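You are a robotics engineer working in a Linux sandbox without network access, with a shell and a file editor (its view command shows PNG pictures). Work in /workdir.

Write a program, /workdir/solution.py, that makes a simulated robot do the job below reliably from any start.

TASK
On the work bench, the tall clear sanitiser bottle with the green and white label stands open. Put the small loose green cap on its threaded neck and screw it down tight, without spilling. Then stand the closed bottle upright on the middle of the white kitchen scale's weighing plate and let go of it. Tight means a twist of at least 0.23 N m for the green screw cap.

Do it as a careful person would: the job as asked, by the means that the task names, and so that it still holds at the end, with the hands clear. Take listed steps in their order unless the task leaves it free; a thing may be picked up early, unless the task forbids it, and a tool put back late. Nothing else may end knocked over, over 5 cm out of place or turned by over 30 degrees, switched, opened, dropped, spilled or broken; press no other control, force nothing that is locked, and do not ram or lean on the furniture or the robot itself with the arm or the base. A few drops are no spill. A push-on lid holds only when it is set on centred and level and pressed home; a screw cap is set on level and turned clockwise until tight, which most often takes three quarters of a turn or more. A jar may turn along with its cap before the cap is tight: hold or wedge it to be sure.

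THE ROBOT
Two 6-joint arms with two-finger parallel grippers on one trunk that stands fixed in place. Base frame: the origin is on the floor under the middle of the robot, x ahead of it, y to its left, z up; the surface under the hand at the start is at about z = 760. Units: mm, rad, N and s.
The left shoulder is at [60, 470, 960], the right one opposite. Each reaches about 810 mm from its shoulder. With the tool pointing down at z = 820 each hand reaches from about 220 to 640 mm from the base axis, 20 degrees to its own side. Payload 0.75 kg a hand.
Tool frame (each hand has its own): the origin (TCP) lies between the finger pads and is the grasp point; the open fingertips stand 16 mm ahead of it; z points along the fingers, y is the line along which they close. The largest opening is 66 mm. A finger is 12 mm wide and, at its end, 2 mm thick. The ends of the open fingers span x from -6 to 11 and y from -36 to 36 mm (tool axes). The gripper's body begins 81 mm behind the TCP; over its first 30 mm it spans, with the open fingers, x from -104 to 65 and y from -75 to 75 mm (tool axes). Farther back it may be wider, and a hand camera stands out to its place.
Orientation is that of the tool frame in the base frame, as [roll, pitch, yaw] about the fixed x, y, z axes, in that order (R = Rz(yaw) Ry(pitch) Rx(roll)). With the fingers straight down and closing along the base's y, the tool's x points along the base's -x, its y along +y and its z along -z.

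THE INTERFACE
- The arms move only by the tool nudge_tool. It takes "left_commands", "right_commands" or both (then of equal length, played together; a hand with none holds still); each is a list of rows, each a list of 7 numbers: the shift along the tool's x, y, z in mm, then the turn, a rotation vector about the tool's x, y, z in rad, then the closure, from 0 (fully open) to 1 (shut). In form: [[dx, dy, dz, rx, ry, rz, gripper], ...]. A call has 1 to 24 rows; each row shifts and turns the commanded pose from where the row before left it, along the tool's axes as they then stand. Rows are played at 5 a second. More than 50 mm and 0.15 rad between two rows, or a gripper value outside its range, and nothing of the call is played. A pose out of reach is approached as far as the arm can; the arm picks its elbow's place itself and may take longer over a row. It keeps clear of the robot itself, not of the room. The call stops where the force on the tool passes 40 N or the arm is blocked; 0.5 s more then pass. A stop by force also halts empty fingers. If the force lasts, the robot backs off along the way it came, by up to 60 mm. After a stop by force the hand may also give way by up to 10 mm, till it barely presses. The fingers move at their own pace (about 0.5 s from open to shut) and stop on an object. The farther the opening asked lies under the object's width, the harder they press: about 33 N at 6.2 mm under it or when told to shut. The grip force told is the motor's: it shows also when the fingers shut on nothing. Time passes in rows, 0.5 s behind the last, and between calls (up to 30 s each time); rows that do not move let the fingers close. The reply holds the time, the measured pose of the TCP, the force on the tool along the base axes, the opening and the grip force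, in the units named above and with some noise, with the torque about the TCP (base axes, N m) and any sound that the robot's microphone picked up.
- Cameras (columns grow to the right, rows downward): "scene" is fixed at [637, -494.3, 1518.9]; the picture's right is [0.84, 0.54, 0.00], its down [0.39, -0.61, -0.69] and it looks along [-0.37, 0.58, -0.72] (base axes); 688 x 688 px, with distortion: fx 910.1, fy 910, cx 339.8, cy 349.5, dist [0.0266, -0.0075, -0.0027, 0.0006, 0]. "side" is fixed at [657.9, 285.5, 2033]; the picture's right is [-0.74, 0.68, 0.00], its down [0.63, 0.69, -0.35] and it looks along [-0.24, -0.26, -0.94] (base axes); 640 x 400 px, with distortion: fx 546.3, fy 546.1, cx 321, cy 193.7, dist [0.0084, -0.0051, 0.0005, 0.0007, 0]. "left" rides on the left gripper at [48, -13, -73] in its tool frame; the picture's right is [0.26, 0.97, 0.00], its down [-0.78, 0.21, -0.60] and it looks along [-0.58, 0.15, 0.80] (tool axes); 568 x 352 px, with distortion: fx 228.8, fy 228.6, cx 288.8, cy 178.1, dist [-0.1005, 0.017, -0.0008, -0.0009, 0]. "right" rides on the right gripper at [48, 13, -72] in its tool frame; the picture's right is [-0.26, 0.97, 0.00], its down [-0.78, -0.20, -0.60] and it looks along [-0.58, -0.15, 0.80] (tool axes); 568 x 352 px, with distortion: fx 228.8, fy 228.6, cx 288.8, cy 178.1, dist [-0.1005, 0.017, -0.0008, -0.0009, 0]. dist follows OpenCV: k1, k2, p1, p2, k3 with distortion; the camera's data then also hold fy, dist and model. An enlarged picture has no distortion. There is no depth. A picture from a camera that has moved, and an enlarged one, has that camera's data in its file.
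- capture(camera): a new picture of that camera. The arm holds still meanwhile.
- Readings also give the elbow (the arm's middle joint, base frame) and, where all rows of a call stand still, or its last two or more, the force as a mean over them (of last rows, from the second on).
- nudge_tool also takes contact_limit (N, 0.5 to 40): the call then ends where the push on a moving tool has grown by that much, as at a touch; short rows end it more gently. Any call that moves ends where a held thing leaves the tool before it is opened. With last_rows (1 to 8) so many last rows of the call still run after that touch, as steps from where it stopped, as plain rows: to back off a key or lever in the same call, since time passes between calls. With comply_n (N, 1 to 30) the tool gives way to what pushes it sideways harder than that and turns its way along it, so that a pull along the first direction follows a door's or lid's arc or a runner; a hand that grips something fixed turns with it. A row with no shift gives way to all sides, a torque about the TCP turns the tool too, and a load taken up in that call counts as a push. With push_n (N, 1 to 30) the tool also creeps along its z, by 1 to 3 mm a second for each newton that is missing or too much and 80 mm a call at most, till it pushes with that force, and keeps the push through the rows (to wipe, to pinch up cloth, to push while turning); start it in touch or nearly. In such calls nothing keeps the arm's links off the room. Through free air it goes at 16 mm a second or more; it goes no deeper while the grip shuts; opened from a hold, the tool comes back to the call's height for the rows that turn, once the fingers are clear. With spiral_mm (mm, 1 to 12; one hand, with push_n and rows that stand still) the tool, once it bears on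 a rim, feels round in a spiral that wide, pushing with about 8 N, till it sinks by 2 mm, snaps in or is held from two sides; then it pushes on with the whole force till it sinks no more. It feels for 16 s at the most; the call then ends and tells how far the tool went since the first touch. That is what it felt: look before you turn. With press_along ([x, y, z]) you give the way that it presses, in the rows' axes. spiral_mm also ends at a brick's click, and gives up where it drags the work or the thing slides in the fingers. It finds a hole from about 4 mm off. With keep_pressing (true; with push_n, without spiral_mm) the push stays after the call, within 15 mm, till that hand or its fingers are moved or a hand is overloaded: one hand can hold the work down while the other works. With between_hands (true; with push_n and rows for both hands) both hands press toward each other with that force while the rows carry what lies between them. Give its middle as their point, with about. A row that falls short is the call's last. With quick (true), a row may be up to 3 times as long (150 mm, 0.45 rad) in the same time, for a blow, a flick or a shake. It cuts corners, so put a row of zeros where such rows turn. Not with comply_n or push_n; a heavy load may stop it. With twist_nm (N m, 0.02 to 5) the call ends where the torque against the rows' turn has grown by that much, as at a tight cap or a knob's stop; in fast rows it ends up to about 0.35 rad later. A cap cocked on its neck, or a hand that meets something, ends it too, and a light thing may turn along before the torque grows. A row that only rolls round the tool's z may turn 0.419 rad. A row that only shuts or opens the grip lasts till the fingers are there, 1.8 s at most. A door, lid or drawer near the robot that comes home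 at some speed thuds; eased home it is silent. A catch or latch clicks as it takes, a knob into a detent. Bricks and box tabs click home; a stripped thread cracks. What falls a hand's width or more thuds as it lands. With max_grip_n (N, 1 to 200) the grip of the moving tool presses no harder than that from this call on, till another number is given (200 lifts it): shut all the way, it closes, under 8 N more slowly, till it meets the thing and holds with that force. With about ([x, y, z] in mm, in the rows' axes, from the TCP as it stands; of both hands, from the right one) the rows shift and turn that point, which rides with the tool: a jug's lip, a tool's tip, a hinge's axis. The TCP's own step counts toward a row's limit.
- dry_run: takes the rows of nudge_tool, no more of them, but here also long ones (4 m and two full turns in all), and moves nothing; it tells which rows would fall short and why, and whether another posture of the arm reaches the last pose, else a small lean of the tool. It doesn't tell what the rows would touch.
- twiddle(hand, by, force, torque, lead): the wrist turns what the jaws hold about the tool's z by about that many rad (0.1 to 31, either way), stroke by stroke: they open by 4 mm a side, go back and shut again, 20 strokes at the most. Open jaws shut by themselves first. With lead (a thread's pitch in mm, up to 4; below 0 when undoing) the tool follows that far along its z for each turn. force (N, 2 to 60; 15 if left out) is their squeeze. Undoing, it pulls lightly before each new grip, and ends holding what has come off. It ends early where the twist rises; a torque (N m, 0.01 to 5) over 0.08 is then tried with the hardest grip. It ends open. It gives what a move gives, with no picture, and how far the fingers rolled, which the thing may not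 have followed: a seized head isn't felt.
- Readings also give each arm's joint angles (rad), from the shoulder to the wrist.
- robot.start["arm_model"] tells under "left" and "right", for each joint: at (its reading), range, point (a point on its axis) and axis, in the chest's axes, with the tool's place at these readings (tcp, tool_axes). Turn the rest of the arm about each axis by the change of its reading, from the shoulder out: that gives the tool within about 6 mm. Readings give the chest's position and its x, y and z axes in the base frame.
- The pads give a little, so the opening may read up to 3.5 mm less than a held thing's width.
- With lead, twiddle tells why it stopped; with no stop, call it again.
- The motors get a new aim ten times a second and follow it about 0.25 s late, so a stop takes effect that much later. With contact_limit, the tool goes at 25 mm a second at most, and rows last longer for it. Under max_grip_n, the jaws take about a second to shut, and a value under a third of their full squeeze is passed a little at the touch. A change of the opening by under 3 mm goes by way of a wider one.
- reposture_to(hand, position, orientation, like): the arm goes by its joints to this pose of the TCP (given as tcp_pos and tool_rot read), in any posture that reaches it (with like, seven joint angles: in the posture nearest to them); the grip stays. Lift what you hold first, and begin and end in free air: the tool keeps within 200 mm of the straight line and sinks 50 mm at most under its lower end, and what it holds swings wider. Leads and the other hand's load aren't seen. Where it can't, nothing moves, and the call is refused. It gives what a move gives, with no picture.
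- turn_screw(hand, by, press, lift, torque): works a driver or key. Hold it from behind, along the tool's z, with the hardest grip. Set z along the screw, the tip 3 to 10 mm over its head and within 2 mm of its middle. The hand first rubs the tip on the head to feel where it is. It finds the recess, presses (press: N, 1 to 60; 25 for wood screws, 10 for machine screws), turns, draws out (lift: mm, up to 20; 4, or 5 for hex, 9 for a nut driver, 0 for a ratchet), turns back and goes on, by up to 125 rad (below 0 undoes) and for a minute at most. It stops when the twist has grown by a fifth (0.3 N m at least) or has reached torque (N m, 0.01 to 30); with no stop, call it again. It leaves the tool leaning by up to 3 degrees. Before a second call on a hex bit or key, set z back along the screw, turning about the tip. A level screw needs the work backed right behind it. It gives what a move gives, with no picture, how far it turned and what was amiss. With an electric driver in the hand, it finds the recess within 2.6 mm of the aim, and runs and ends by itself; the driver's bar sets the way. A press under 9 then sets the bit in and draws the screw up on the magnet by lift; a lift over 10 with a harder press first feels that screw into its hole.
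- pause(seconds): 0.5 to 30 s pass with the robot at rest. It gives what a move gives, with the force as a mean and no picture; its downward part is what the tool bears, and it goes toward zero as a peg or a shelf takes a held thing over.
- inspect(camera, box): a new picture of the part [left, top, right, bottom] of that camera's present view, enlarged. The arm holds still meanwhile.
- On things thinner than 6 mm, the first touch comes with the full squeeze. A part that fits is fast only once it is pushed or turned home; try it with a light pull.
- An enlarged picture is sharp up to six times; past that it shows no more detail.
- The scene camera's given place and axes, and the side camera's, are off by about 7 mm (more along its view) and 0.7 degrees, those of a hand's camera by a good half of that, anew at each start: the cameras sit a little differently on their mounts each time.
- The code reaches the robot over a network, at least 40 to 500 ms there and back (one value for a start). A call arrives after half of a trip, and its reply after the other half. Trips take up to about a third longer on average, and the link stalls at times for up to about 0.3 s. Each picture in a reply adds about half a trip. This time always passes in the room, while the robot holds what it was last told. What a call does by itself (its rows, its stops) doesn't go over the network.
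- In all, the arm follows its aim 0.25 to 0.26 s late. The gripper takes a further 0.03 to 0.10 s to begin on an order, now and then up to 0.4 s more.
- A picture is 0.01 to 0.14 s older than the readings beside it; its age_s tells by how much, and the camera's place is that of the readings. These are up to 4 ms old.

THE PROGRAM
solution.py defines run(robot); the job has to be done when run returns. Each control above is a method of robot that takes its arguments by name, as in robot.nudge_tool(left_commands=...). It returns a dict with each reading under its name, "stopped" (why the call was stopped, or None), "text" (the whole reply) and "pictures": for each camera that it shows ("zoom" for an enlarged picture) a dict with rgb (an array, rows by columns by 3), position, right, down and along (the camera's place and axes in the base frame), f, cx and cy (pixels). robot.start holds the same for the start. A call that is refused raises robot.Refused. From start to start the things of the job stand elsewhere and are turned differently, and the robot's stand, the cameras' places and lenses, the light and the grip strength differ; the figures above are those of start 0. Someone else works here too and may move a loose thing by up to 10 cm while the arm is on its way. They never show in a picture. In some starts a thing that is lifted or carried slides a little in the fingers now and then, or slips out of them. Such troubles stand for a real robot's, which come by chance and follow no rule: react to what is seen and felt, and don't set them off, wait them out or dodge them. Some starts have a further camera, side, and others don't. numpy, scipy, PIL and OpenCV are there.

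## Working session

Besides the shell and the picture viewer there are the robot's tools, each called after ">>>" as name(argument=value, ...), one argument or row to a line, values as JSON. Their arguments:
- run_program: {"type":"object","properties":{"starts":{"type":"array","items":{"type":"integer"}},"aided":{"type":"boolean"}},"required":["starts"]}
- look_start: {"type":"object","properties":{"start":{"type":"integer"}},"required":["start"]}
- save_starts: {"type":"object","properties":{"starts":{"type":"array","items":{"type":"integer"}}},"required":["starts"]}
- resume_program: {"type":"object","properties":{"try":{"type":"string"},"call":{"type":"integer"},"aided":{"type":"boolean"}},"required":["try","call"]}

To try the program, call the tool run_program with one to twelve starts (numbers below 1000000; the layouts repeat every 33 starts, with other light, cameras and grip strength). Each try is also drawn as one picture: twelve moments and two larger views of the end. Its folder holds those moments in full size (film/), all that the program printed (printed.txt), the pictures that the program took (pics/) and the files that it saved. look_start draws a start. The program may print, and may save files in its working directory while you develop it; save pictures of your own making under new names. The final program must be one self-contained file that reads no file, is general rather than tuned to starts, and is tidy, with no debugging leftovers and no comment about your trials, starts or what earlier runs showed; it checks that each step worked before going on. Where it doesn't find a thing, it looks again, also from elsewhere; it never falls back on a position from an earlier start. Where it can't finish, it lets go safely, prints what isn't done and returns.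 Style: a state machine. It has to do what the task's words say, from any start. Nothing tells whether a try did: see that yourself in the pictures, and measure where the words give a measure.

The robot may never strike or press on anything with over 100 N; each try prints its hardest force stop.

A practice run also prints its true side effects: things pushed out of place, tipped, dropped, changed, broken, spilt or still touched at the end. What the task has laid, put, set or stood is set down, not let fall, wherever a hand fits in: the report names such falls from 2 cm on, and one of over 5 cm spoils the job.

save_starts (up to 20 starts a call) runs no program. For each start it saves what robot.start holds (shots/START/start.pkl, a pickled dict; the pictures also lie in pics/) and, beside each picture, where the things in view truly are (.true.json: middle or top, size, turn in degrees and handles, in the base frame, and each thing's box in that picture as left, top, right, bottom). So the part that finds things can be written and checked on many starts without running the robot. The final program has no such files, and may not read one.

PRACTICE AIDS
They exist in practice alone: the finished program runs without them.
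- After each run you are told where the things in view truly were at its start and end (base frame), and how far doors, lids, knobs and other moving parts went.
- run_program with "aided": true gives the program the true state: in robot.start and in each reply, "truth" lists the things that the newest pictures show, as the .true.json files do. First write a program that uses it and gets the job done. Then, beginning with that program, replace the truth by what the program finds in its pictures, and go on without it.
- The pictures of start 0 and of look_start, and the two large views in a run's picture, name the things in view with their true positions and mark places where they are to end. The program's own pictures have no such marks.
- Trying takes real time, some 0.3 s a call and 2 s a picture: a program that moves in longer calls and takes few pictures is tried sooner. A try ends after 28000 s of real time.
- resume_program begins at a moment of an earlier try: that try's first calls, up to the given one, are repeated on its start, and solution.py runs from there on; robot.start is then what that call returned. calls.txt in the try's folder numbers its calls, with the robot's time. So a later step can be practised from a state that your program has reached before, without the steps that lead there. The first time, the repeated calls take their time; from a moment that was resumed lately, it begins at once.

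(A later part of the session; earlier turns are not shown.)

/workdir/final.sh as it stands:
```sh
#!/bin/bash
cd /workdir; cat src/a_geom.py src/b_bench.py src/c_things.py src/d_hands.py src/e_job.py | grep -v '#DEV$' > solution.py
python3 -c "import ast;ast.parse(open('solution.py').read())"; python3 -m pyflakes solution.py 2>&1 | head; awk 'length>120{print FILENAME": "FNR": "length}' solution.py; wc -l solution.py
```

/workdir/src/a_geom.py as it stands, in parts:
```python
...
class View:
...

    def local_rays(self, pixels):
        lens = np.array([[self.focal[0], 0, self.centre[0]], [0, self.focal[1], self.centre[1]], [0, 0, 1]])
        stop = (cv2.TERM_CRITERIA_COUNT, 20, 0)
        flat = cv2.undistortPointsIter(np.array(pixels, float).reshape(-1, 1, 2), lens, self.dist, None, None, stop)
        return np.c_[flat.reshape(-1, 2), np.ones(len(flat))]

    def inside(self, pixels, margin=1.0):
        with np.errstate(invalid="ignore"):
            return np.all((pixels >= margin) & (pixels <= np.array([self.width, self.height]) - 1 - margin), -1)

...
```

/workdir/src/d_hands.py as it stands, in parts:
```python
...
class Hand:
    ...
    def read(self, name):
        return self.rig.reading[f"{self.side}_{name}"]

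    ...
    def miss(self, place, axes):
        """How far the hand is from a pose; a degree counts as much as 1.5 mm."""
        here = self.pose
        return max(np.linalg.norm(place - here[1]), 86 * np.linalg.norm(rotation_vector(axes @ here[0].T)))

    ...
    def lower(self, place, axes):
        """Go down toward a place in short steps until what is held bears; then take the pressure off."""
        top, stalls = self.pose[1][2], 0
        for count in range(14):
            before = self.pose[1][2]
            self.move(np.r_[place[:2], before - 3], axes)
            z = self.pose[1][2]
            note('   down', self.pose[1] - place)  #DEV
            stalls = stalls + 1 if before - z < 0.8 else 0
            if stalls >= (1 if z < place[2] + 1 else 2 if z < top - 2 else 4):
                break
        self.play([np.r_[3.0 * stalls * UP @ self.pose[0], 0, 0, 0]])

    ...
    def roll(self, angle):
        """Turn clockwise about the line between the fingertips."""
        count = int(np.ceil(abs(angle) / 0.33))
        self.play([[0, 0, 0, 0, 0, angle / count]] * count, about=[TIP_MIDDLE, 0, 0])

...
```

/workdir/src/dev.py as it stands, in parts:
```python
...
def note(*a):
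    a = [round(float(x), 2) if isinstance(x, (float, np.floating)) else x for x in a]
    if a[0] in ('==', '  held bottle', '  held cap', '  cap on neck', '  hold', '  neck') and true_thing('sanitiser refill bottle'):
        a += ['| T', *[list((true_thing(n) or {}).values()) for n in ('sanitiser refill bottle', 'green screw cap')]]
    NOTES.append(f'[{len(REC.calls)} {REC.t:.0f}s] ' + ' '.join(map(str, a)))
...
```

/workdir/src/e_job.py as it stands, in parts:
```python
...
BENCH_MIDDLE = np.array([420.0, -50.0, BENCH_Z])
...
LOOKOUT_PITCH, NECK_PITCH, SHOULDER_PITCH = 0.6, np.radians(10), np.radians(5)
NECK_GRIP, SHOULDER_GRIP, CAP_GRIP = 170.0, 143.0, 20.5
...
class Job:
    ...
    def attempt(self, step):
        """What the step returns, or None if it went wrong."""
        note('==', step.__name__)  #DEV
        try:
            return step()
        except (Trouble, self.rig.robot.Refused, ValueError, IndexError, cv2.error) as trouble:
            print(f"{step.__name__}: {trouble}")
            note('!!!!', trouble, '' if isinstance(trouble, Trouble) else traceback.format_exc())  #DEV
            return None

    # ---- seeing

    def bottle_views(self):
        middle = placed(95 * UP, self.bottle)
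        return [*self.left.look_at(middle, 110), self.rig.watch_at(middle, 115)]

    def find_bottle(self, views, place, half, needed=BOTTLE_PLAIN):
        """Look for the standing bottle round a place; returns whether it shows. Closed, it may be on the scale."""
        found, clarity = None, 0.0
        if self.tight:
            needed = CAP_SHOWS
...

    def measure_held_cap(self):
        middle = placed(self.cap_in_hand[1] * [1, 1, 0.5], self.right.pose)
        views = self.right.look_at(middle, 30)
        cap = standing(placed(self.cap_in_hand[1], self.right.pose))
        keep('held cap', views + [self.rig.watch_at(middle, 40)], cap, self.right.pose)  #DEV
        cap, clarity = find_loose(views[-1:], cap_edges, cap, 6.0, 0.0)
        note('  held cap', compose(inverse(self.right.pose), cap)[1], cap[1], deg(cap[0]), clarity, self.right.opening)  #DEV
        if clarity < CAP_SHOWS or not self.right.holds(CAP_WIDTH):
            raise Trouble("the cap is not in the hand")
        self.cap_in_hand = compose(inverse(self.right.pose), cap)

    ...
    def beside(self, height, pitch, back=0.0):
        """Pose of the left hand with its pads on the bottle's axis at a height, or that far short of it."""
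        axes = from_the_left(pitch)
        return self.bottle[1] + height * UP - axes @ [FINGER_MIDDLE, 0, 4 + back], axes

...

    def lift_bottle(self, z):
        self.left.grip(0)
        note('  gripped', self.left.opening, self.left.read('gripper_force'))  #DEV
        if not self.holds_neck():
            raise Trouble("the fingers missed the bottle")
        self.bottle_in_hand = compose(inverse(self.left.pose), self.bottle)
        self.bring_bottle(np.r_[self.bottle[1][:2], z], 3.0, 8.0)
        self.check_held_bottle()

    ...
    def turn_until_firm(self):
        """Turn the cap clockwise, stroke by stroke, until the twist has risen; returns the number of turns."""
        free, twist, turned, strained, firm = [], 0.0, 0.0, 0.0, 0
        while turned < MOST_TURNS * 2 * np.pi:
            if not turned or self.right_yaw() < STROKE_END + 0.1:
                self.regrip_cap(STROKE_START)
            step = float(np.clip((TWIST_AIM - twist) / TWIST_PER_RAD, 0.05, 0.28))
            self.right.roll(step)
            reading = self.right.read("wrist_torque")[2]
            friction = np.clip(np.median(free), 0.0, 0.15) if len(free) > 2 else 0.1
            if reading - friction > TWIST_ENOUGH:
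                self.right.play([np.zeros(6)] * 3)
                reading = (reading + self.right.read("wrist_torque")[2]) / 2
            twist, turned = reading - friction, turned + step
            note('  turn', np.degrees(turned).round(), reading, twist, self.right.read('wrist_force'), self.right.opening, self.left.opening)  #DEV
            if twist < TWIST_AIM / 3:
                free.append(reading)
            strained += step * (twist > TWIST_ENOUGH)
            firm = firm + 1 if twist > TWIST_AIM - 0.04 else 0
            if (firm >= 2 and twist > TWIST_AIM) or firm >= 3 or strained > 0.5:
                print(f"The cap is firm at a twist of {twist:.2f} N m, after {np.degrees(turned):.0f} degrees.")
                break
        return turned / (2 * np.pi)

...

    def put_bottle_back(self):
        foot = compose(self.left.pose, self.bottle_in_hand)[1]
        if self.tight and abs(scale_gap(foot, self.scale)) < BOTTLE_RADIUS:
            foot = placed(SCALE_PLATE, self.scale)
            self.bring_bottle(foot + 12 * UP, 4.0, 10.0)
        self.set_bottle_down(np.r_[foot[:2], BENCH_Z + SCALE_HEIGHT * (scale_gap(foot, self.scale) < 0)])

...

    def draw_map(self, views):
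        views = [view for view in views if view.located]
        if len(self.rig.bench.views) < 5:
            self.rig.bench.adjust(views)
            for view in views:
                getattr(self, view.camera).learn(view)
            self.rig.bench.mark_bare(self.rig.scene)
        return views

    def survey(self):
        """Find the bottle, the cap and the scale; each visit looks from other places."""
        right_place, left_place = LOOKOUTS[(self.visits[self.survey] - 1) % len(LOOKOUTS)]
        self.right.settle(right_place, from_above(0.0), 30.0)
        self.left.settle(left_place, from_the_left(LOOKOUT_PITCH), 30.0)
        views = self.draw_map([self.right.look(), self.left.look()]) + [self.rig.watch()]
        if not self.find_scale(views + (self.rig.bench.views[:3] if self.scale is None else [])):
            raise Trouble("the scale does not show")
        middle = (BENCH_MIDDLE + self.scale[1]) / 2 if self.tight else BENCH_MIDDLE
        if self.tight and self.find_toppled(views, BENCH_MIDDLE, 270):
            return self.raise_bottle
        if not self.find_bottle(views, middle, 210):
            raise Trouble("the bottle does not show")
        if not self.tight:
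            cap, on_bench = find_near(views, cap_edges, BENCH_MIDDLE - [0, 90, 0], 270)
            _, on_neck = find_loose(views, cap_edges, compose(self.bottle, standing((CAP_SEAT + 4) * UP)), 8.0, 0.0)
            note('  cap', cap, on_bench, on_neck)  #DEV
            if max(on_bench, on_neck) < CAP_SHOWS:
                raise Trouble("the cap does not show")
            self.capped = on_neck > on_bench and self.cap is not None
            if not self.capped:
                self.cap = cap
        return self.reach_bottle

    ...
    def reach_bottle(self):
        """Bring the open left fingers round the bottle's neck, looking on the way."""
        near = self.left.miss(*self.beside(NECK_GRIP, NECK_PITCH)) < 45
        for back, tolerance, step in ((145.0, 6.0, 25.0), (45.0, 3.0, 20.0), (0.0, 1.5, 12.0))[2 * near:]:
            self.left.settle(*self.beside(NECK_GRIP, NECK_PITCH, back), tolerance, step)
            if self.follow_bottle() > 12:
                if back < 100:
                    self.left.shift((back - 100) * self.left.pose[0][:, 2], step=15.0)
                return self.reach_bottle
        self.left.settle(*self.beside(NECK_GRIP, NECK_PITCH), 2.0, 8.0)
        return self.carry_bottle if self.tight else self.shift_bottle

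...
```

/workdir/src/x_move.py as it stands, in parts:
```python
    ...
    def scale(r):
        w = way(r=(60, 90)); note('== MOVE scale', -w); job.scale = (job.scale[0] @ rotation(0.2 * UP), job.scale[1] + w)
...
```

```bash
cd /workdir && python3 - <<'E'
def edit(p,*pairs):
    s=open(p).read()
    for a,b in pairs:
        assert s.count(a)>=1,(p,a)
        s=s.replace(a,b)
    open(p,'w').write(s)
s=open('src/a_geom.py').read()
edit('src/a_geom.py',(s[s.index('    def local_rays'):s.index('    def inside')],''))
edit('src/d_hands.py',('for count in range(14):','for _ in range(14):'))
edit('src/e_job.py',
('''        """What the step returns, or None if it went wrong."""''','''        """What the step returns, or None if it went wrong in any way, so that the hands can always let go safely."""'''),
('except (Trouble, self.rig.robot.Refused, ValueError, IndexError, cv2.error) as trouble:','except Exception as trouble:'),
('''        near = self.left.miss(*self.beside(NECK_GRIP, NECK_PITCH)) < 45
        for back, tolerance, step in ((145.0, 6.0, 25.0), (45.0, 3.0, 20.0), (0.0, 1.5, 12.0))[2 * near:]:
''','''        stops = [(145.0, 6.0, 25.0), (45.0, 3.0, 20.0), (0.0, 1.5, 12.0)]
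        near = self.left.miss(*self.beside(NECK_GRIP, NECK_PITCH)) < 45
        for back, tolerance, step in stops[-1:] if near else stops:
'''),
('''    def measure_held_cap(self):
''','''    def measure_held_cap(self):
        """See that the cap is in the right hand, and where."""
'''),
('''    def lift_bottle(self, z):
''','''    def lift_bottle(self, z):
        """Shut the fingers on the neck or the cap and raise the bottle's foot to a height."""
'''),
('''    def put_bottle_back(self):
''','''    def put_bottle_back(self):
        """Set the bottle down where it is, but not on the scale's edge."""
'''),
('''        """Turn the cap clockwise, stroke by stroke, until the twist has risen; returns the number of turns."""
''','''        """Turn the cap clockwise, stroke by stroke, until the twist has risen; returns the number of turns.

        The twist is the wrist's torque less its friction, which is what it reads while the cap turns freely.
        """
'''))
s=open('src/e_job.py').read()
a=s.index('    def draw_map(self, views):'); b=s.index('    def survey(self):')
blk=s[a:b]; s=s[:a]+s[b:]
blk=blk.replace('''views):
        views = [''','''views):
        """Add hand pictures to the bench map until it has enough; returns those that could be located."""
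        views = [''')
s=s.replace('''    # ---- seeing

''','''    # ---- seeing

'''+blk)
open('src/e_job.py','w').write(s)
E
./final.sh 2>&1 | grep -v pyflakes; awk '/# ---- the states/{f=1} f' solution.py; cp solution.py final_v1.py
```

```text
1403 solution.py
    # ---- the states

    def get_ready(self):
        """Draw the bench map from the first pictures and turn the left hand sideways."""
        self.draw_map([hand.look(self.rig.reading["pictures"][hand.side]) for hand in (self.right, self.left)])
        self.right.move(LOOKOUTS[0, 0], from_above(0.0))
        self.left.move(LOOKOUTS[0, 1] + [20, 30, 20], from_the_left(np.pi / 2))
        return self.survey

    def survey(self):
        """Find the bottle, the cap and the scale; each visit looks from other places."""
        right_place, left_place = LOOKOUTS[(self.visits[self.survey] - 1) % len(LOOKOUTS)]
        self.right.settle(right_place, from_above(0.0), 30.0)
        self.left.settle(left_place, from_the_left(LOOKOUT_PITCH), 30.0)
        views = self.draw_map([self.right.look(), self.left.look()]) + [self.rig.watch()]
        if not self.find_scale(views + (self.rig.bench.views[:3] if self.scale is None else [])):
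            raise Trouble("the scale does not show")
        middle = (BENCH_MIDDLE + self.scale[1]) / 2 if self.tight else BENCH_MIDDLE
        if self.tight and self.find_toppled(views, BENCH_MIDDLE, 270):
            return self.raise_bottle
        if not self.find_bottle(views, middle, 210):
            raise Trouble("the bottle does not show")
        if not self.tight:
            cap, on_bench = find_near(views, cap_edges, BENCH_MIDDLE - [0, 90, 0], 270)
            _, on_neck = find_loose(views, cap_edges, compose(self.bottle, standing((CAP_SEAT + 4) * UP)), 8.0, 0.0)
            if max(on_bench, on_neck) < CAP_SHOWS:
                raise Trouble("the cap does not show")
            self.capped = on_neck > on_bench and self.cap is not None
            if not self.capped:
                self.cap = cap
        return self.reach_bottle

    def raise_bottle(self):
        """Take the toppled bottle by its cap and lift, so that it swings upright between the pads."""
        def over_cap(lift):
            axes = from_above((azimuth(-self.bottle[0][:, 2]) + 1.3) % np.pi - 1.3)
            return placed(CAP_ON_BOTTLE, self.bottle) + (lift + 3) * UP - axes @ [TIP_MIDDLE, 0, 0], axes

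        self.left.move(LOOKOUTS[1, 1], from_the_left(LOOKOUT_PITCH))
        for lift, tolerance, step in ((200.0, 12.0, 25.0), (100.0, 5.0, 25.0), (35.0, 2.5, 20.0)):
            self.right.settle(*over_cap(lift), tolerance, step)
            if not self.find_toppled([self.right.look(), self.rig.watch()], over_cap(0.0)[0], 30):
                raise Trouble("the toppled bottle is not where it was")
        place, axes = over_cap(0.0)
        self.right.settle(place, axes, 2.0, 8.0)
        self.right.grip(0, max_grip_n=PIVOT_SQUEEZE)
        if not self.right.holds(CAP_WIDTH):
            raise Trouble("the fingers missed the toppled bottle")
        place = np.r_[(place - 50 * self.bottle[0][:, 2])[:2], BENCH_Z + CAP_ON_BOTTLE[2] + 7]
        self.right.settle(place + 12 * UP, axes, 5.0, 10.0)
        self.right.lower(place, axes)
        self.right.grip(FULL_OPENING)
        return self.start_over

    def reach_bottle(self):
        """Bring the open left fingers round the bottle's neck, looking on the way."""
        stops = [(145.0, 6.0, 25.0), (45.0, 3.0, 20.0), (0.0, 1.5, 12.0)]
        near = self.left.miss(*self.beside(NECK_GRIP, NECK_PITCH)) < 45
        for back, tolerance, step in stops[-1:] if near else stops:
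            self.left.settle(*self.beside(NECK_GRIP, NECK_PITCH, back), tolerance, step)
            if self.follow_bottle() > 12:
                if back < 100:
                    self.left.shift((back - 100) * self.left.pose[0][:, 2], step=15.0)
                return self.reach_bottle
        self.left.settle(*self.beside(NECK_GRIP, NECK_PITCH), 2.0, 8.0)
        return self.carry_bottle if self.tight else self.shift_bottle

    def shift_bottle(self):
        """Stand the bottle where both hands can work on it."""
        spot, start = self.work_spot(), self.bottle[1]
        if flat_distance(spot, start) > 1:
            way = np.linspace(start, spot, 30)
            in_the_way = min(flat_distance(way, self.cap).min() - CAP_RADIUS, scale_gap(way, self.scale).min())
            lift = 12.0 + SCALE_HEIGHT * (in_the_way < BOTTLE_RADIUS + 8)
            self.lift_bottle(BENCH_Z + lift)
            self.bring_bottle(spot + lift * UP, 4.0, 15.0)
            self.check_held_bottle()
            self.set_bottle_down(spot)
            if self.follow_bottle() > 20:
                raise Trouble("the bottle does not stand where it was set")
        return self.hold_bottle

    def hold_bottle(self):
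        """Clamp the bottle at its shoulder, the widest part that the fingers span."""
        self.left.settle(*self.beside(SHOULDER_GRIP + 14, SHOULDER_PITCH), 2.0, 8.0)
        self.left.settle(*self.beside(SHOULDER_GRIP, SHOULDER_PITCH), 2.0, 6.0, 3)
        self.left.grip(0)
        self.bottle, clarity = measure(self.bottle_views(), open_bottle_edges, self.bottle, LEANING)
        if not self.left.holds(SHOULDER_WIDTH) or clarity < BOTTLE_SHOWS or tilt(self.bottle) > 4:
            raise Trouble("the bottle is not held upright")
        return self.screw_cap if self.capped else self.pick_cap

    def pick_cap(self):
        """Take the cap from above, with the hand turned to where it has room."""
        self.right.rise_to(TRAVEL_Z - 15)
        room = self.room_at_cap(self.bottle[1][None])[:, 0]
        best = np.argmax(np.minimum(room, ENOUGH_ROOM + 8) - 4 * np.abs(PICK_YAWS))
        yaw = PICK_YAWS[best]
        if room[best] < ENOUGH_ROOM / 2:
            raise Trouble("the bottle stands too near the cap")
        for lift, tolerance, step in ((205.0, 12.0, 25.0), (90.0, 5.0, 25.0), (22.0, 2.5, 20.0), (0.0, 1.5, 8.0)):
            self.right.settle(*self.above(self.cap, yaw, lift), tolerance, step)
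            if self.follow_cap() > 12:
                return self.pick_cap
        self.right.settle(*self.above(self.cap, yaw), 2.0, 8.0)
        self.cap_taken_from = self.above(self.cap, yaw)
        self.right.grip(0)
        self.cap_in_hand = compose(inverse(self.right.pose), standing(self.cap))
        if not self.right.holds(CAP_WIDTH):
            raise Trouble("the fingers missed the cap")
        self.right.shift(25 * UP, step=12.0)
        self.measure_held_cap()
        return self.set_cap_on

    def set_cap_on(self):
        """Bring the cap level over the neck and feel it down onto the thread."""
        def over_neck(lift):
            axes = from_above(0.0)
            return placed((NECK_TOP + lift) * UP, self.bottle) - axes @ self.cap_in_hand[1], axes

        def sunk():
            self.measure_held_cap()
            return placed(self.cap_in_hand[1], self.right.pose)[2] < BENCH_Z + NECK_TOP - 5

        self.right.rise_to(TRAVEL_Z)
        self.right.settle(*over_neck(45.0), 4.0)
        self.measure_held_cap()
        self.bottle, clarity = measure(self.bottle_views(), open_bottle_edges, self.bottle, LEANING)
        if clarity < BOTTLE_SHOWS:
            raise Trouble("the bottle does not show under the cap")
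        self.right.settle(*over_neck(14.0), 3.0, 12.0)
        self.right.look()
        self.capped = True
        self.right.lower(*over_neck(-10.0))
        if not sunk():
            self.right.play([np.zeros(6)] * 10, push_n=6, spiral_mm=3)
            if not sunk():
                self.lift_cap_off()
                raise Trouble("the cap does not go onto the neck")
        return self.screw_cap

    def screw_cap(self):
        """Screw the cap down. If it is firm too soon it may be cocked, which a fresh grip sets right."""
        turns = self.turn_until_firm()
        if turns < LEAST_TURNS:
            turns = self.turn_until_firm()
        return self.check_cap if turns < MOST_TURNS else self.take_cap_off

    def check_cap(self):
        """Take the right hand away and see that the cap sits level and right down."""
        self.draw_right_back()
        self.right.move(LOOKOUTS[0, 0], from_above(0.0))
        self.bottle, _ = measure(self.bottle_views(), body_edges, self.bottle, LEANING)
        cap = compose(inverse(self.bottle), self.measure_cap_on_neck(self.neck_views()))
        if cap[1][2] > CAP_SEAT + 5 or tilt(cap) > 8:
            return self.take_cap_off
        self.tight = True
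        self.left.grip(FULL_OPENING)
        return self.reach_bottle

    def take_cap_off(self):
        """Unscrew a cap that has not gone on properly, to begin again."""
        for _ in range(3):
            self.regrip_cap(STROKE_END)
            self.right.roll(STROKE_END - STROKE_START)
        self.lift_cap_off()
        return self.start_over

    def carry_bottle(self):
        """Carry the closed bottle by its cap to the middle of the weighing plate and set it down."""
        self.follow_scale([self.rig.watch()])
        self.lift_bottle(BENCH_Z + SCALE_HEIGHT + 17)
        for _ in range(3):
            self.bring_bottle(placed(SCALE_PLATE + 17 * UP, self.scale), 3.0, 15.0)
            self.check_held_bottle()
            if self.follow_scale([self.rig.watch(), self.left.look()]) < 12:
                break
        self.set_bottle_down(placed(SCALE_PLATE, self.scale))
        return self.check_place

    def check_place(self):
        """Draw the hand back and see that the bottle stands on the middle of the plate."""
        self.left.settle(*self.beside(NECK_GRIP + 5, NECK_PITCH, 120.0), 15.0, 12.0)
        self.follow_scale([self.rig.watch(), self.left.look()])
        self.follow_bottle()
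        off = flat_distance(self.bottle[1], placed(SCALE_PLATE, self.scale))
        if off > 15:
            return self.reach_bottle
        print(f"Done: the closed bottle stands {off:.0f} mm from the middle of the weighing plate.")
        return END

    def start_over(self):
        """Set down whatever is held and draw both hands back, to look at the bench anew."""
        self.draw_right_back()
        self.draw_left_back()
        return self.survey

    def give_up(self):
        """Let go safely and tell what is left."""
        self.attempt(self.draw_right_back)
        self.attempt(self.draw_left_back)
        steps = [("the cap is not on the bottle", self.capped), ("the cap is not tight", self.tight),
                 ("the bottle is not on the middle of the scale", False)]
        print("Not done: " + "; ".join(text for text, done in steps if not done) + ".")
        return END


def run(robot):
    Job(robot).run()
```

```bash
cd /workdir && python3 - <<'E'
def edit(p,*pairs):
    s=open(p).read()
    for a,b in pairs:
        assert s.count(a)>=1,(p,a)
        s=s.replace(a,b)
    open(p,'w').write(s)
edit('src/d_hands.py',('count = int(np.ceil(abs(angle) / 0.33))','count = int(abs(angle) / 0.33) + 1'))
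edit('src/e_job.py',
('''        middle = (BENCH_MIDDLE + self.scale[1]) / 2 if self.tight else BENCH_MIDDLE
''',''),
('''        if not self.find_bottle(views, middle, 210):
''','''        middle, half = ((BENCH_MIDDLE + self.scale[1]) / 2, 270) if self.tight else (BENCH_MIDDLE, 210)
        if not self.find_bottle(views, middle, half):
'''))
E
./final.sh 2>&1 | grep -v pyflakes; cp solution.py final_v1.py; grep -c "DEV\|note(\|truth\|open(" solution.py
```

```text
1403 solution.py
0
```

>>> run_program(
  starts=[120,121,122,123,124,125,126,127,128,129,130,131],
  aided=false,
)

```text
start 120: the program ran to its end; ended at 158 s after 166 calls; force stops 0; side effects: none; picture: runs/023_start120/film.png
truly, at the start (base frame, mm): sanitiser refill bottle middle [344.0, -67.0, 848.0], turned 157.0 degrees; kitchen scale pan top [470.0, 112.0, 778.0], turned 180.0 degrees; kitchen scale middle [470.0, 130.0, 769.0], turned 180.0 degrees; kitchen scale tare button middle [415.0, 216.0, 779.0], slid to -0.0 (shut 0.0, open 2.0); green screw cap middle [430.0, -190.0, 768.0], turned 180.0 degrees; pink spray button middle [570.0, -130.0, 871.0], slid to -0.0 (shut 0.0, open 5.0); clear spray cover middle [570.0, -130.0, 867.0], turned -170.0 degrees; small orange pump middle [575.0, -215.0, 871.0], slid to -0.0 (shut 0.0, open 6.0); pink spray top middle [570.0, -130.0, 813.0], turned -170.0 degrees; orange pump top middle [570.0, -215.0, 812.0], turned 4.0 degrees; white spray button middle [570.0, -300.0, 871.0], slid to -0.0 (shut 0.0, open 5.0); clear spray cover middle [570.0, -300.0, 867.0], turned 165.0 degrees; white spray top middle [570.0, -300.0, 813.0], turned 165.0 degrees; small orange-topped lotion bottle middle [570.0, -215.0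, 805.0], turned 4.0 degrees; small pink-topped spray bottle middle [570.0, -130.0, 805.0], turned -170.0 degrees; small white-topped spray bottle middle [570.0, -300.0, 805.0], turned 165.0 degrees
truly, at the end (base frame, mm): sanitiser refill bottle middle [471.0, 108.0, 866.0], turned 157.0 degrees; kitchen scale pan top [470.0, 112.0, 778.0], turned 180.0 degrees; green screw cap middle [471.0, 108.0, 948.0], turned 171.0 degrees; kitchen scale tare button middle [415.0, 216.0, 779.0], slid to -0.0 (shut 0.0, open 2.0); kitchen scale middle [470.0, 130.0, 769.0], turned 180.0 degrees; large white pump head middle [581.0, -440.0, 992.0], slid to -0.0 (shut 0.0, open 14.0); white spray button middle [570.0, -300.0, 871.0], slid to -0.0 (shut 0.0, open 5.0); clear spray cover middle [570.0, -300.0, 867.0], turned 165.0 degrees; small orange pump middle [575.0, -215.0, 871.0], slid to -0.0 (shut 0.0, open 6.0); white spray top middle [570.0, -300.0, 813.0], turned 165.0 degrees; large white pump top middle [585.0, -445.0, 869.0], turned -146.0 degrees; orange pump top middle [570.0, -215.0, 812.0], turned 4.0 degrees; pink spray button middle [570.0, -130.0, 871.0], slid to -0.0 (shut 0.0, open 5.0); clear spray cover middle [570.0, -130.0, 867.0], turned -170.0 degrees; small white-topped spray bottle middle [570.0, -300.0, 805.0], turned 165.0 degrees; pink spray top middle [570.0, -130.0, 813.0], turned -170.0 degrees
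truly, parts that move: kitchen scale tare button slides from 0 (shut) to 2 (open) mm: -0 at the start, -0 to -0 on the way, -0 at the end; pink spray button slides from 0 (shut) to 5 (open) mm: -0 at the start, -0 to -0 on the way, -0 at the end; small orange pump slides from 0 (shut) to 6 (open) mm: -0 at the start, -0 to -0 on the way, -0 at the end; white spray button slides from 0 (shut) to 5 (open) mm: -0 at the start, -0 to -0 on the way, -0 at the end; large white pump head slides from 0 (shut) to 14 (open) mm: -0 at the start, -0 to -0 on the way, -0 at the end; blue spray button slides from 0 (shut) to 5 (open) mm: -0 at the start, -0 to -0 on the way, -0 at the end
The cap is firm at a twist of 0.38 N m, after 355 degrees.
Done: the closed bottle stands 3 mm from the middle of the weighing plate.

start 121: the program ran to its end; ended at 178 s after 174 calls; force stops 0; side effects: none; picture: runs/023_start121/film.png
truly, at the start (base frame, mm): sanitiser refill bottle middle [434.0, -52.0, 848.0], turned -35.0 degrees; kitchen scale pan top [470.0, 112.0, 778.0], turned -180.0 degrees; kitchen scale tare button middle [415.0, 216.0, 779.0], slid to -0.0 (shut 0.0, open 2.0); kitchen scale middle [470.0, 130.0, 769.0], turned -180.0 degrees; small orange pump middle [575.0, -215.0, 871.0], slid to -0.0 (shut 0.0, open 6.0); pink spray button middle [570.0, -130.0, 871.0], slid to -0.0 (shut 0.0, open 5.0); clear spray cover middle [570.0, -130.0, 867.0], turned -170.0 degrees; green screw cap middle [430.0, -190.0, 768.0], turned -180.0 degrees; white spray button middle [570.0, -300.0, 871.0], slid to -0.0 (shut 0.0, open 5.0); clear spray cover middle [570.0, -300.0, 867.0], turned 165.0 degrees; orange pump top middle [570.0, -215.0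, 812.0], turned 4.0 degrees; pink spray top middle [570.0, -130.0, 813.0], turned -170.0 degrees; large white pump head middle [581.0, -440.0, 992.0], slid to -0.0 (shut 0.0, open 14.0); white spray top middle [570.0, -300.0, 813.0], turned 165.0 degrees; small orange-topped lotion bottle middle [570.0, -215.0, 805.0], turned 4.0 degrees; small pink-topped spray bottle middle [570.0, -130.0, 805.0], turned -170.0 degrees
truly, at the end (base frame, mm): sanitiser refill bottle middle [468.0, 110.0, 866.0], turned -36.0 degrees; kitchen scale pan top [470.0, 112.0, 778.0], turned -180.0 degrees; green screw cap middle [468.0, 110.0, 948.0], turned -97.0 degrees; kitchen scale tare button middle [415.0, 216.0, 779.0], slid to -0.0 (shut 0.0, open 2.0); kitchen scale middle [470.0, 130.0, 769.0], turned -180.0 degrees; large white pump head middle [581.0, -440.0, 992.0], slid to -0.0 (shut 0.0, open 14.0); white spray button middle [570.0, -300.0, 871.0], slid to -0.0 (shut 0.0, open 5.0); clear spray cover middle [570.0, -300.0, 867.0], turned 165.0 degrees; small orange pump middle [575.0, -215.0, 871.0], slid to -0.0 (shut 0.0, open 6.0); white spray top middle [570.0, -300.0, 813.0], turned 165.0 degrees; large white pump top middle [585.0, -445.0, 869.0], turned -146.0 degrees; orange pump top middle [570.0, -215.0, 812.0], turned 4.0 degrees; pink spray button middle [570.0, -130.0, 871.0], slid to -0.0 (shut 0.0, open 5.0); clear spray cover middle [570.0, -130.0, 867.0], turned -170.0 degrees; small white-topped spray bottle middle [570.0, -300.0, 805.0], turned 165.0 degrees; pink spray top middle [570.0, -130.0, 813.0], turned -170.0 degrees
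truly, parts that move: kitchen scale tare button slides from 0 (shut) to 2 (open) mm: -0 at the start, -0 to -0 on the way, -0 at the end; small orange pump slides from 0 (shut) to 6 (open) mm: -0 at the start, -0 to -0 on the way, -0 at the end; pink spray button slides from 0 (shut) to 5 (open) mm: -0 at the start, -0 to -0 on the way, -0 at the end; white spray button slides from 0 (shut) to 5 (open) mm: -0 at the start, -0 to -0 on the way, -0 at the end; large white pump head slides from 0 (shut) to 14 (open) mm: -0 at the start, -0 to -0 on the way, -0 at the end; blue spray button slides from 0 (shut) to 5 (open) mm: -0 at the start, -0 to -0 on the way, -0 at the end
The cap is firm at a twist of 0.46 N m, after 356 degrees.
Done: the closed bottle stands 3 mm from the middle of the weighing plate.

start 122: the program ran to its end; ended at 169 s after 184 calls; force stops 0; side effects: none; picture: runs/023_start122/film.png
truly, at the start (base frame, mm): sanitiser refill bottle middle [411.0, -61.0, 848.0], turned -95.0 degrees; kitchen scale pan top [470.0, 162.0, 778.0], turned 180.0 degrees; kitchen scale tare button middle [415.0, 266.0, 779.0], slid to -0.0 (shut 0.0, open 2.0); kitchen scale middle [470.0, 180.0, 769.0], turned 180.0 degrees; pink spray button middle [570.0, -80.0, 871.0], slid to -0.0 (shut 0.0, open 5.0); small orange pump middle [575.0, -165.0, 871.0], slid to -0.0 (shut 0.0, open 6.0); clear spray cover middle [570.0, -80.0, 867.0], turned -170.0 degrees; white spray button middle [570.0, -250.0, 871.0], slid to -0.0 (shut 0.0, open 5.0); clear spray cover middle [570.0, -250.0, 867.0], turned 165.0 degrees; large white pump head middle [581.0, -390.0, 992.0], slid to -0.0 (shut 0.0, open 14.0); green screw cap middle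 [430.0, -140.0, 768.0], turned 180.0 degrees; pink spray top middle [570.0, -80.0, 813.0], turned -170.0 degrees; orange pump top middle [570.0, -165.0, 812.0], turned 4.0 degrees; white spray top middle [570.0, -250.0, 813.0], turned 165.0 degrees; large white pump top middle [585.0, -395.0, 869.0], turned -146.0 degrees; small pink-topped spray bottle middle [570.0, -80.0, 805.0], turned -170.0 degrees
truly, at the end (base frame, mm): sanitiser refill bottle middle [468.0, 164.0, 866.0], turned -95.0 degrees; kitchen scale pan top [470.0, 162.0, 778.0], turned 180.0 degrees; green screw cap middle [468.0, 164.0, 948.0], turned -160.0 degrees; kitchen scale tare button middle [415.0, 266.0, 779.0], slid to -0.0 (shut 0.0, open 2.0); kitchen scale middle [470.0, 180.0, 769.0], turned 180.0 degrees; large white pump head middle [581.0, -390.0, 992.0], slid to -0.0 (shut 0.0, open 14.0); large white pump top middle [585.0, -395.0, 869.0], turned -146.0 degrees; white spray button middle [570.0, -250.0, 871.0], slid to -0.0 (shut 0.0, open 5.0); clear spray cover middle [570.0, -250.0, 867.0], turned 165.0 degrees; white spray top middle [570.0, -250.0, 813.0], turned 165.0 degrees; small orange pump middle [575.0, -165.0, 871.0], slid to -0.0 (shut 0.0, open 6.0); large white-topped pump bottle middle [585.0, -395.0, 858.0], turned -146.0 degrees; orange pump top middle [570.0, -165.0, 812.0], turned 4.0 degrees; small white-topped spray bottle middle [570.0, -250.0, 805.0], turned 165.0 degrees; blue spray button middle [720.0, 40.0, 871.0], slid to -0.0 (shut 0.0, open 5.0); clear spray cover middle [720.0, 40.0, 867.0], turned 180.0 degrees
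truly, parts that move: kitchen scale tare button slides from 0 (shut) to 2 (open) mm: -0 at the start, -0 to -0 on the way, -0 at the end; pink spray button slides from 0 (shut) to 5 (open) mm: -0 at the start, -0 to -0 on the way, -0 at the end; small orange pump slides from 0 (shut) to 6 (open) mm: -0 at the start, -0 to -0 on the way, -0 at the end; white spray button slides from 0 (shut) to 5 (open) mm: -0 at the start, -0 to -0 on the way, -0 at the end; large white pump head slides from 0 (shut) to 14 (open) mm: -0 at the start, -0 to -0 on the way, -0 at the end; blue spray button slides from 0 (shut) to 5 (open) mm: -0 at the start, -0 to -0 on the way, -0 at the end
The cap is firm at a twist of 0.36 N m, after 380 degrees.
Done: the closed bottle stands 4 mm from the middle of the weighing plate.

start 123: the program ran to its end; ended at 189 s after 201 calls; force stops 0; side effects: none; picture: runs/023_start123/film.png
truly, at the start (base frame, mm): sanitiser refill bottle middle [347.0, -138.0, 848.0], turned 172.0 degrees; kitchen scale pan top [470.0, 112.0, 778.0], turned 180.0 degrees; white spray button middle [570.0, -300.0, 871.0], slid to -0.0 (shut 0.0, open 5.0); clear spray cover middle [570.0, -300.0, 867.0], turned 165.0 degrees; small orange pump middle [575.0, -215.0, 871.0], slid to -0.0 (shut 0.0, open 6.0); large white pump head middle [581.0, -440.0, 992.0], slid to -0.0 (shut 0.0, open 14.0); white spray top middle [570.0, -300.0, 813.0], turned 165.0 degrees; orange pump top middle [570.0, -215.0, 812.0], turned 4.0 degrees; pink spray button middle [570.0, -130.0, 871.0], slid to -0.0 (shut 0.0, open 5.0); clear spray cover middle [570.0, -130.0, 867.0], turned -170.0 degrees; large white pump top middle [585.0,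 -445.0, 869.0], turned -146.0 degrees; green screw cap middle [430.0, -190.0, 768.0], turned 180.0 degrees; pink spray top middle [570.0, -130.0, 813.0], turned -170.0 degrees; small white-topped spray bottle middle [570.0, -300.0, 805.0], turned 165.0 degrees; kitchen scale tare button middle [415.0, 216.0, 779.0], slid to -0.0 (shut 0.0, open 2.0); small orange-topped lotion bottle middle [570.0, -215.0, 805.0], turned 4.0 degrees
truly, at the end (base frame, mm): sanitiser refill bottle middle [477.0, 113.0, 866.0], turned 178.0 degrees; kitchen scale pan top [470.0, 112.0, 778.0], turned 180.0 degrees; green screw cap middle [477.0, 113.0, 948.0], turned 140.0 degrees; kitchen scale tare button middle [415.0, 216.0, 779.0], slid to -0.0 (shut 0.0, open 2.0); kitchen scale middle [470.0, 130.0, 769.0], turned 180.0 degrees; pink spray button middle [570.0, -130.0, 871.0], slid to -0.0 (shut 0.0, open 5.0); clear spray cover middle [570.0, -130.0, 867.0], turned -170.0 degrees; pink spray top middle [570.0, -130.0, 813.0], turned -170.0 degrees; small orange pump middle [575.0, -215.0, 871.0], slid to -0.0 (shut 0.0, open 6.0); blue spray button middle [720.0, -10.0, 871.0], slid to -0.0 (shut 0.0, open 5.0); clear spray cover middle [720.0, -10.0, 867.0], turned 180.0 degrees; orange pump top middle [570.0, -215.0, 812.0], turned 4.0 degrees; blue spray top middle [720.0, -10.0, 813.0], turned 180.0 degrees; white spray button middle [570.0, -300.0, 871.0], slid to -0.0 (shut 0.0, open 5.0); clear spray cover middle [570.0, -300.0, 867.0], turned 165.0 degrees; small pink-topped spray bottle middle [570.0, -130.0, 805.0], turned -170.0 degrees
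truly, parts that move: white spray button slides from 0 (shut) to 5 (open) mm: -0 at the start, -0 to -0 on the way, -0 at the end; small orange pump slides from 0 (shut) to 6 (open) mm: -0 at the start, -0 to -0 on the way, -0 at the end; large white pump head slides from 0 (shut) to 14 (open) mm: -0 at the start, -0 to -0 on the way, -0 at the end; pink spray button slides from 0 (shut) to 5 (open) mm: -0 at the start, -0 to -0 on the way, -0 at the end; kitchen scale tare button slides from 0 (shut) to 2 (open) mm: -0 at the start, -0 to -0 on the way, -0 at the end; blue spray button slides from 0 (shut) to 5 (open) mm: -0 at the start, -0 to -0 on the way, -0 at the end
The cap is firm at a twist of 0.41 N m, after 356 degrees.
carry_bottle: the bottle is not in the hand
start_over: stopped in row 1 (left hand): the held thing left the tool; the commanded pose is now the measured one
Done: the closed bottle stands 6 mm from the middle of the weighing plate.

start 124: the program ran to its end; ended at 150 s after 171 calls; force stops 0; side effects: none; picture: runs/023_start124/film.png
truly, at the start (base frame, mm): sanitiser refill bottle middle [392.0, -40.0, 848.0], turned -158.0 degrees; kitchen scale pan top [470.0, 112.0, 778.0], turned -180.0 degrees; green screw cap middle [430.0, -190.0, 768.0], turned -180.0 degrees; kitchen scale middle [470.0, 130.0, 769.0], turned -180.0 degrees; pink spray button middle [570.0, -130.0, 871.0], slid to -0.0 (shut 0.0, open 5.0); clear spray cover middle [570.0, -130.0, 867.0], turned -170.0 degrees; kitchen scale tare button middle [415.0, 216.0, 779.0], slid to -0.0 (shut 0.0, open 2.0); small orange pump middle [575.0, -215.0, 871.0], slid to -0.0 (shut 0.0, open 6.0); pink spray top middle [570.0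, -130.0, 813.0], turned -170.0 degrees; orange pump top middle [570.0, -215.0, 812.0], turned 4.0 degrees; white spray button middle [570.0, -300.0, 871.0], slid to -0.0 (shut 0.0, open 5.0); clear spray cover middle [570.0, -300.0, 867.0], turned 165.0 degrees; small pink-topped spray bottle middle [570.0, -130.0, 805.0], turned -170.0 degrees; small orange-topped lotion bottle middle [570.0, -215.0, 805.0], turned 4.0 degrees; white spray top middle [570.0, -300.0, 813.0], turned 165.0 degrees; small white-topped spray bottle middle [570.0, -300.0, 805.0], turned 165.0 degrees
truly, at the end (base frame, mm): sanitiser refill bottle middle [472.0, 116.0, 866.0], turned -159.0 degrees; kitchen scale pan top [470.0, 112.0, 778.0], turned -180.0 degrees; green screw cap middle [472.0, 116.0, 948.0], turned -107.0 degrees; kitchen scale tare button middle [415.0, 216.0, 779.0], slid to -0.0 (shut 0.0, open 2.0); kitchen scale middle [470.0, 130.0, 769.0], turned -180.0 degrees; large white pump head middle [581.0, -440.0, 992.0], slid to -0.0 (shut 0.0, open 14.0); white spray button middle [570.0, -300.0, 871.0], slid to -0.0 (shut 0.0, open 5.0); clear spray cover middle [570.0, -300.0, 867.0], turned 165.0 degrees; small orange pump middle [575.0, -215.0, 871.0], slid to -0.0 (shut 0.0, open 6.0); white spray top middle [570.0, -300.0, 813.0], turned 165.0 degrees; large white pump top middle [585.0, -445.0, 869.0], turned -146.0 degrees; orange pump top middle [570.0, -215.0, 812.0], turned 4.0 degrees; pink spray button middle [570.0, -130.0, 871.0], slid to -0.0 (shut 0.0, open 5.0); clear spray cover middle [570.0, -130.0, 867.0], turned -170.0 degrees; small white-topped spray bottle middle [570.0, -300.0, 805.0], turned 165.0 degrees; pink spray top middle [570.0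, -130.0, 813.0], turned -170.0 degrees
truly, parts that move: pink spray button slides from 0 (shut) to 5 (open) mm: -0 at the start, -0 to -0 on the way, -0 at the end; kitchen scale tare button slides from 0 (shut) to 2 (open) mm: -0 at the start, -0 to -0 on the way, -0 at the end; small orange pump slides from 0 (shut) to 6 (open) mm: -0 at the start, -0 to -0 on the way, -0 at the end; white spray button slides from 0 (shut) to 5 (open) mm: -0 at the start, -0 to -0 on the way, -0 at the end; large white pump head slides from 0 (shut) to 14 (open) mm: -0 at the start, -0 to -0 on the way, -0 at the end; blue spray button slides from 0 (shut) to 5 (open) mm: -0 at the start, -0 to -0 on the way, -0 at the end
The cap is firm at a twist of 0.38 N m, after 359 degrees.
Done: the closed bottle stands 3 mm from the middle of the weighing plate.

start 125: the program ran to its end; ended at 171 s after 170 calls; force stops 0; side effects: none; picture: runs/023_start125/film.png
truly, at the start (base frame, mm): sanitiser refill bottle middle [390.0, -55.0, 848.0], turned -34.0 degrees; kitchen scale pan top [470.0, 112.0, 778.0], turned -180.0 degrees; kitchen scale middle [470.0, 130.0, 769.0], turned -180.0 degrees; kitchen scale tare button middle [415.0, 216.0, 779.0], slid to -0.0 (shut 0.0, open 2.0); pink spray button middle [570.0, -130.0, 871.0], slid to -0.0 (shut 0.0, open 5.0); clear spray cover middle [570.0, -130.0, 867.0], turned -170.0 degrees; green screw cap middle [430.0, -190.0, 768.0], turned -180.0 degrees; pink spray top middle [570.0, -130.0, 813.0], turned -170.0 degrees; small pink-topped spray bottle middle [570.0, -130.0, 805.0], turned -170.0 degrees; small orange pump middle [575.0, -215.0, 871.0], slid to -0.0 (shut 0.0, open 6.0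); orange pump top middle [570.0, -215.0, 812.0], turned 4.0 degrees; white spray button middle [570.0, -300.0, 871.0], slid to -0.0 (shut 0.0, open 5.0); clear spray cover middle [570.0, -300.0, 867.0], turned 165.0 degrees; blue spray button middle [720.0, -10.0, 871.0], slid to -0.0 (shut 0.0, open 5.0); clear spray cover middle [720.0, -10.0, 867.0], turned 180.0 degrees; small orange-topped lotion bottle middle [570.0, -215.0, 805.0], turned 4.0 degrees
truly, at the end (base frame, mm): sanitiser refill bottle middle [476.0, 108.0, 866.0], turned -34.0 degrees; kitchen scale pan top [470.0, 112.0, 778.0], turned -180.0 degrees; green screw cap middle [476.0, 108.0, 948.0], turned -103.0 degrees; kitchen scale tare button middle [415.0, 216.0, 779.0], slid to -0.0 (shut 0.0, open 2.0); kitchen scale middle [470.0, 130.0, 769.0], turned -180.0 degrees; large white pump head middle [581.0, -440.0, 992.0], slid to -0.0 (shut 0.0, open 14.0); white spray button middle [570.0, -300.0, 871.0], slid to -0.0 (shut 0.0, open 5.0); clear spray cover middle [570.0, -300.0, 867.0], turned 165.0 degrees; small orange pump middle [575.0, -215.0, 871.0], slid to -0.0 (shut 0.0, open 6.0); white spray top middle [570.0, -300.0, 813.0], turned 165.0 degrees; large white pump top middle [585.0, -445.0, 869.0], turned -146.0 degrees; orange pump top middle [570.0, -215.0, 812.0], turned 4.0 degrees; pink spray button middle [570.0, -130.0, 871.0], slid to -0.0 (shut 0.0, open 5.0); clear spray cover middle [570.0, -130.0, 867.0], turned -170.0 degrees; small white-topped spray bottle middle [570.0, -300.0, 805.0], turned 165.0 degrees; pink spray top middle [570.0, -130.0, 813.0], turned -170.0 degrees
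truly, parts that move: kitchen scale tare button slides from 0 (shut) to 2 (open) mm: -0 at the start, -0 to -0 on the way, -0 at the end; pink spray button slides from 0 (shut) to 5 (open) mm: -0 at the start, -0 to -0 on the way, -0 at the end; small orange pump slides from 0 (shut) to 6 (open) mm: -0 at the start, -0 to -0 on the way, -0 at the end; white spray button slides from 0 (shut) to 5 (open) mm: -0 at the start, -0 to -0 on the way, -0 at the end; blue spray button slides from 0 (shut) to 5 (open) mm: -0 at the start, -0 to -0 on the way, -0 at the end; large white pump head slides from 0 (shut) to 14 (open) mm: -0 at the start, -0 to -0 on the way, -0 at the end
The cap is firm at a twist of 0.42 N m, after 352 degrees.
Done: the closed bottle stands 7 mm from the middle of the weighing plate.

start 126: the program ran to its end; ended at 157 s after 179 calls; force stops 0; side effects: none; picture: runs/023_start126/film.png
truly, at the start (base frame, mm): sanitiser refill bottle middle [467.0, 17.0, 848.0], turned -80.0 degrees; kitchen scale pan top [470.0, 162.0, 778.0], turned -180.0 degrees; kitchen scale tare button middle [415.0, 266.0, 779.0], slid to -0.0 (shut 0.0, open 2.0); pink spray button middle [570.0, -80.0, 871.0], slid to -0.0 (shut 0.0, open 5.0); clear spray cover middle [570.0, -80.0, 867.0], turned -170.0 degrees; green screw cap middle [430.0, -140.0, 768.0], turned -180.0 degrees; kitchen scale middle [470.0, 180.0, 769.0], turned -180.0 degrees; small orange pump middle [575.0, -165.0, 871.0], slid to -0.0 (shut 0.0, open 6.0); pink spray top middle [570.0, -80.0, 813.0], turned -170.0 degrees; orange pump top middle [570.0, -165.0, 812.0], turned 4.0 degrees; white spray button middle [570.0, -250.0, 871.0], slid to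 -0.0 (shut 0.0, open 5.0); clear spray cover middle [570.0, -250.0, 867.0], turned 165.0 degrees; small pink-topped spray bottle middle [570.0, -80.0, 805.0], turned -170.0 degrees; white spray top middle [570.0, -250.0, 813.0], turned 165.0 degrees; small orange-topped lotion bottle middle [570.0, -165.0, 805.0], turned 4.0 degrees; small white-topped spray bottle middle [570.0, -250.0, 805.0], turned 165.0 degrees
truly, at the end (base frame, mm): sanitiser refill bottle middle [471.0, 158.0, 866.0], turned -82.0 degrees; kitchen scale pan top [470.0, 162.0, 778.0], turned 180.0 degrees; green screw cap middle [471.0, 158.0, 948.0], turned -150.0 degrees; kitchen scale tare button middle [415.0, 266.0, 779.0], slid to -0.0 (shut 0.0, open 2.0); kitchen scale middle [470.0, 180.0, 769.0], turned 180.0 degrees; large white pump head middle [581.0, -390.0, 992.0], slid to -0.0 (shut 0.0, open 14.0); large white pump top middle [585.0, -395.0, 869.0], turned -146.0 degrees; white spray button middle [570.0, -250.0, 871.0], slid to -0.0 (shut 0.0, open 5.0); clear spray cover middle [570.0, -250.0, 867.0], turned 165.0 degrees; white spray top middle [570.0, -250.0, 813.0], turned 165.0 degrees; small orange pump middle [575.0, -165.0, 871.0], slid to -0.0 (shut 0.0, open 6.0); large white-topped pump bottle middle [585.0, -395.0, 858.0], turned -146.0 degrees; orange pump top middle [570.0, -165.0, 812.0], turned 4.0 degrees; small white-topped spray bottle middle [570.0, -250.0, 805.0], turned 165.0 degrees; blue spray button middle [720.0, 40.0, 871.0], slid to -0.0 (shut 0.0, open 5.0); clear spray cover middle [720.0, 40.0, 867.0], turned 180.0 degrees
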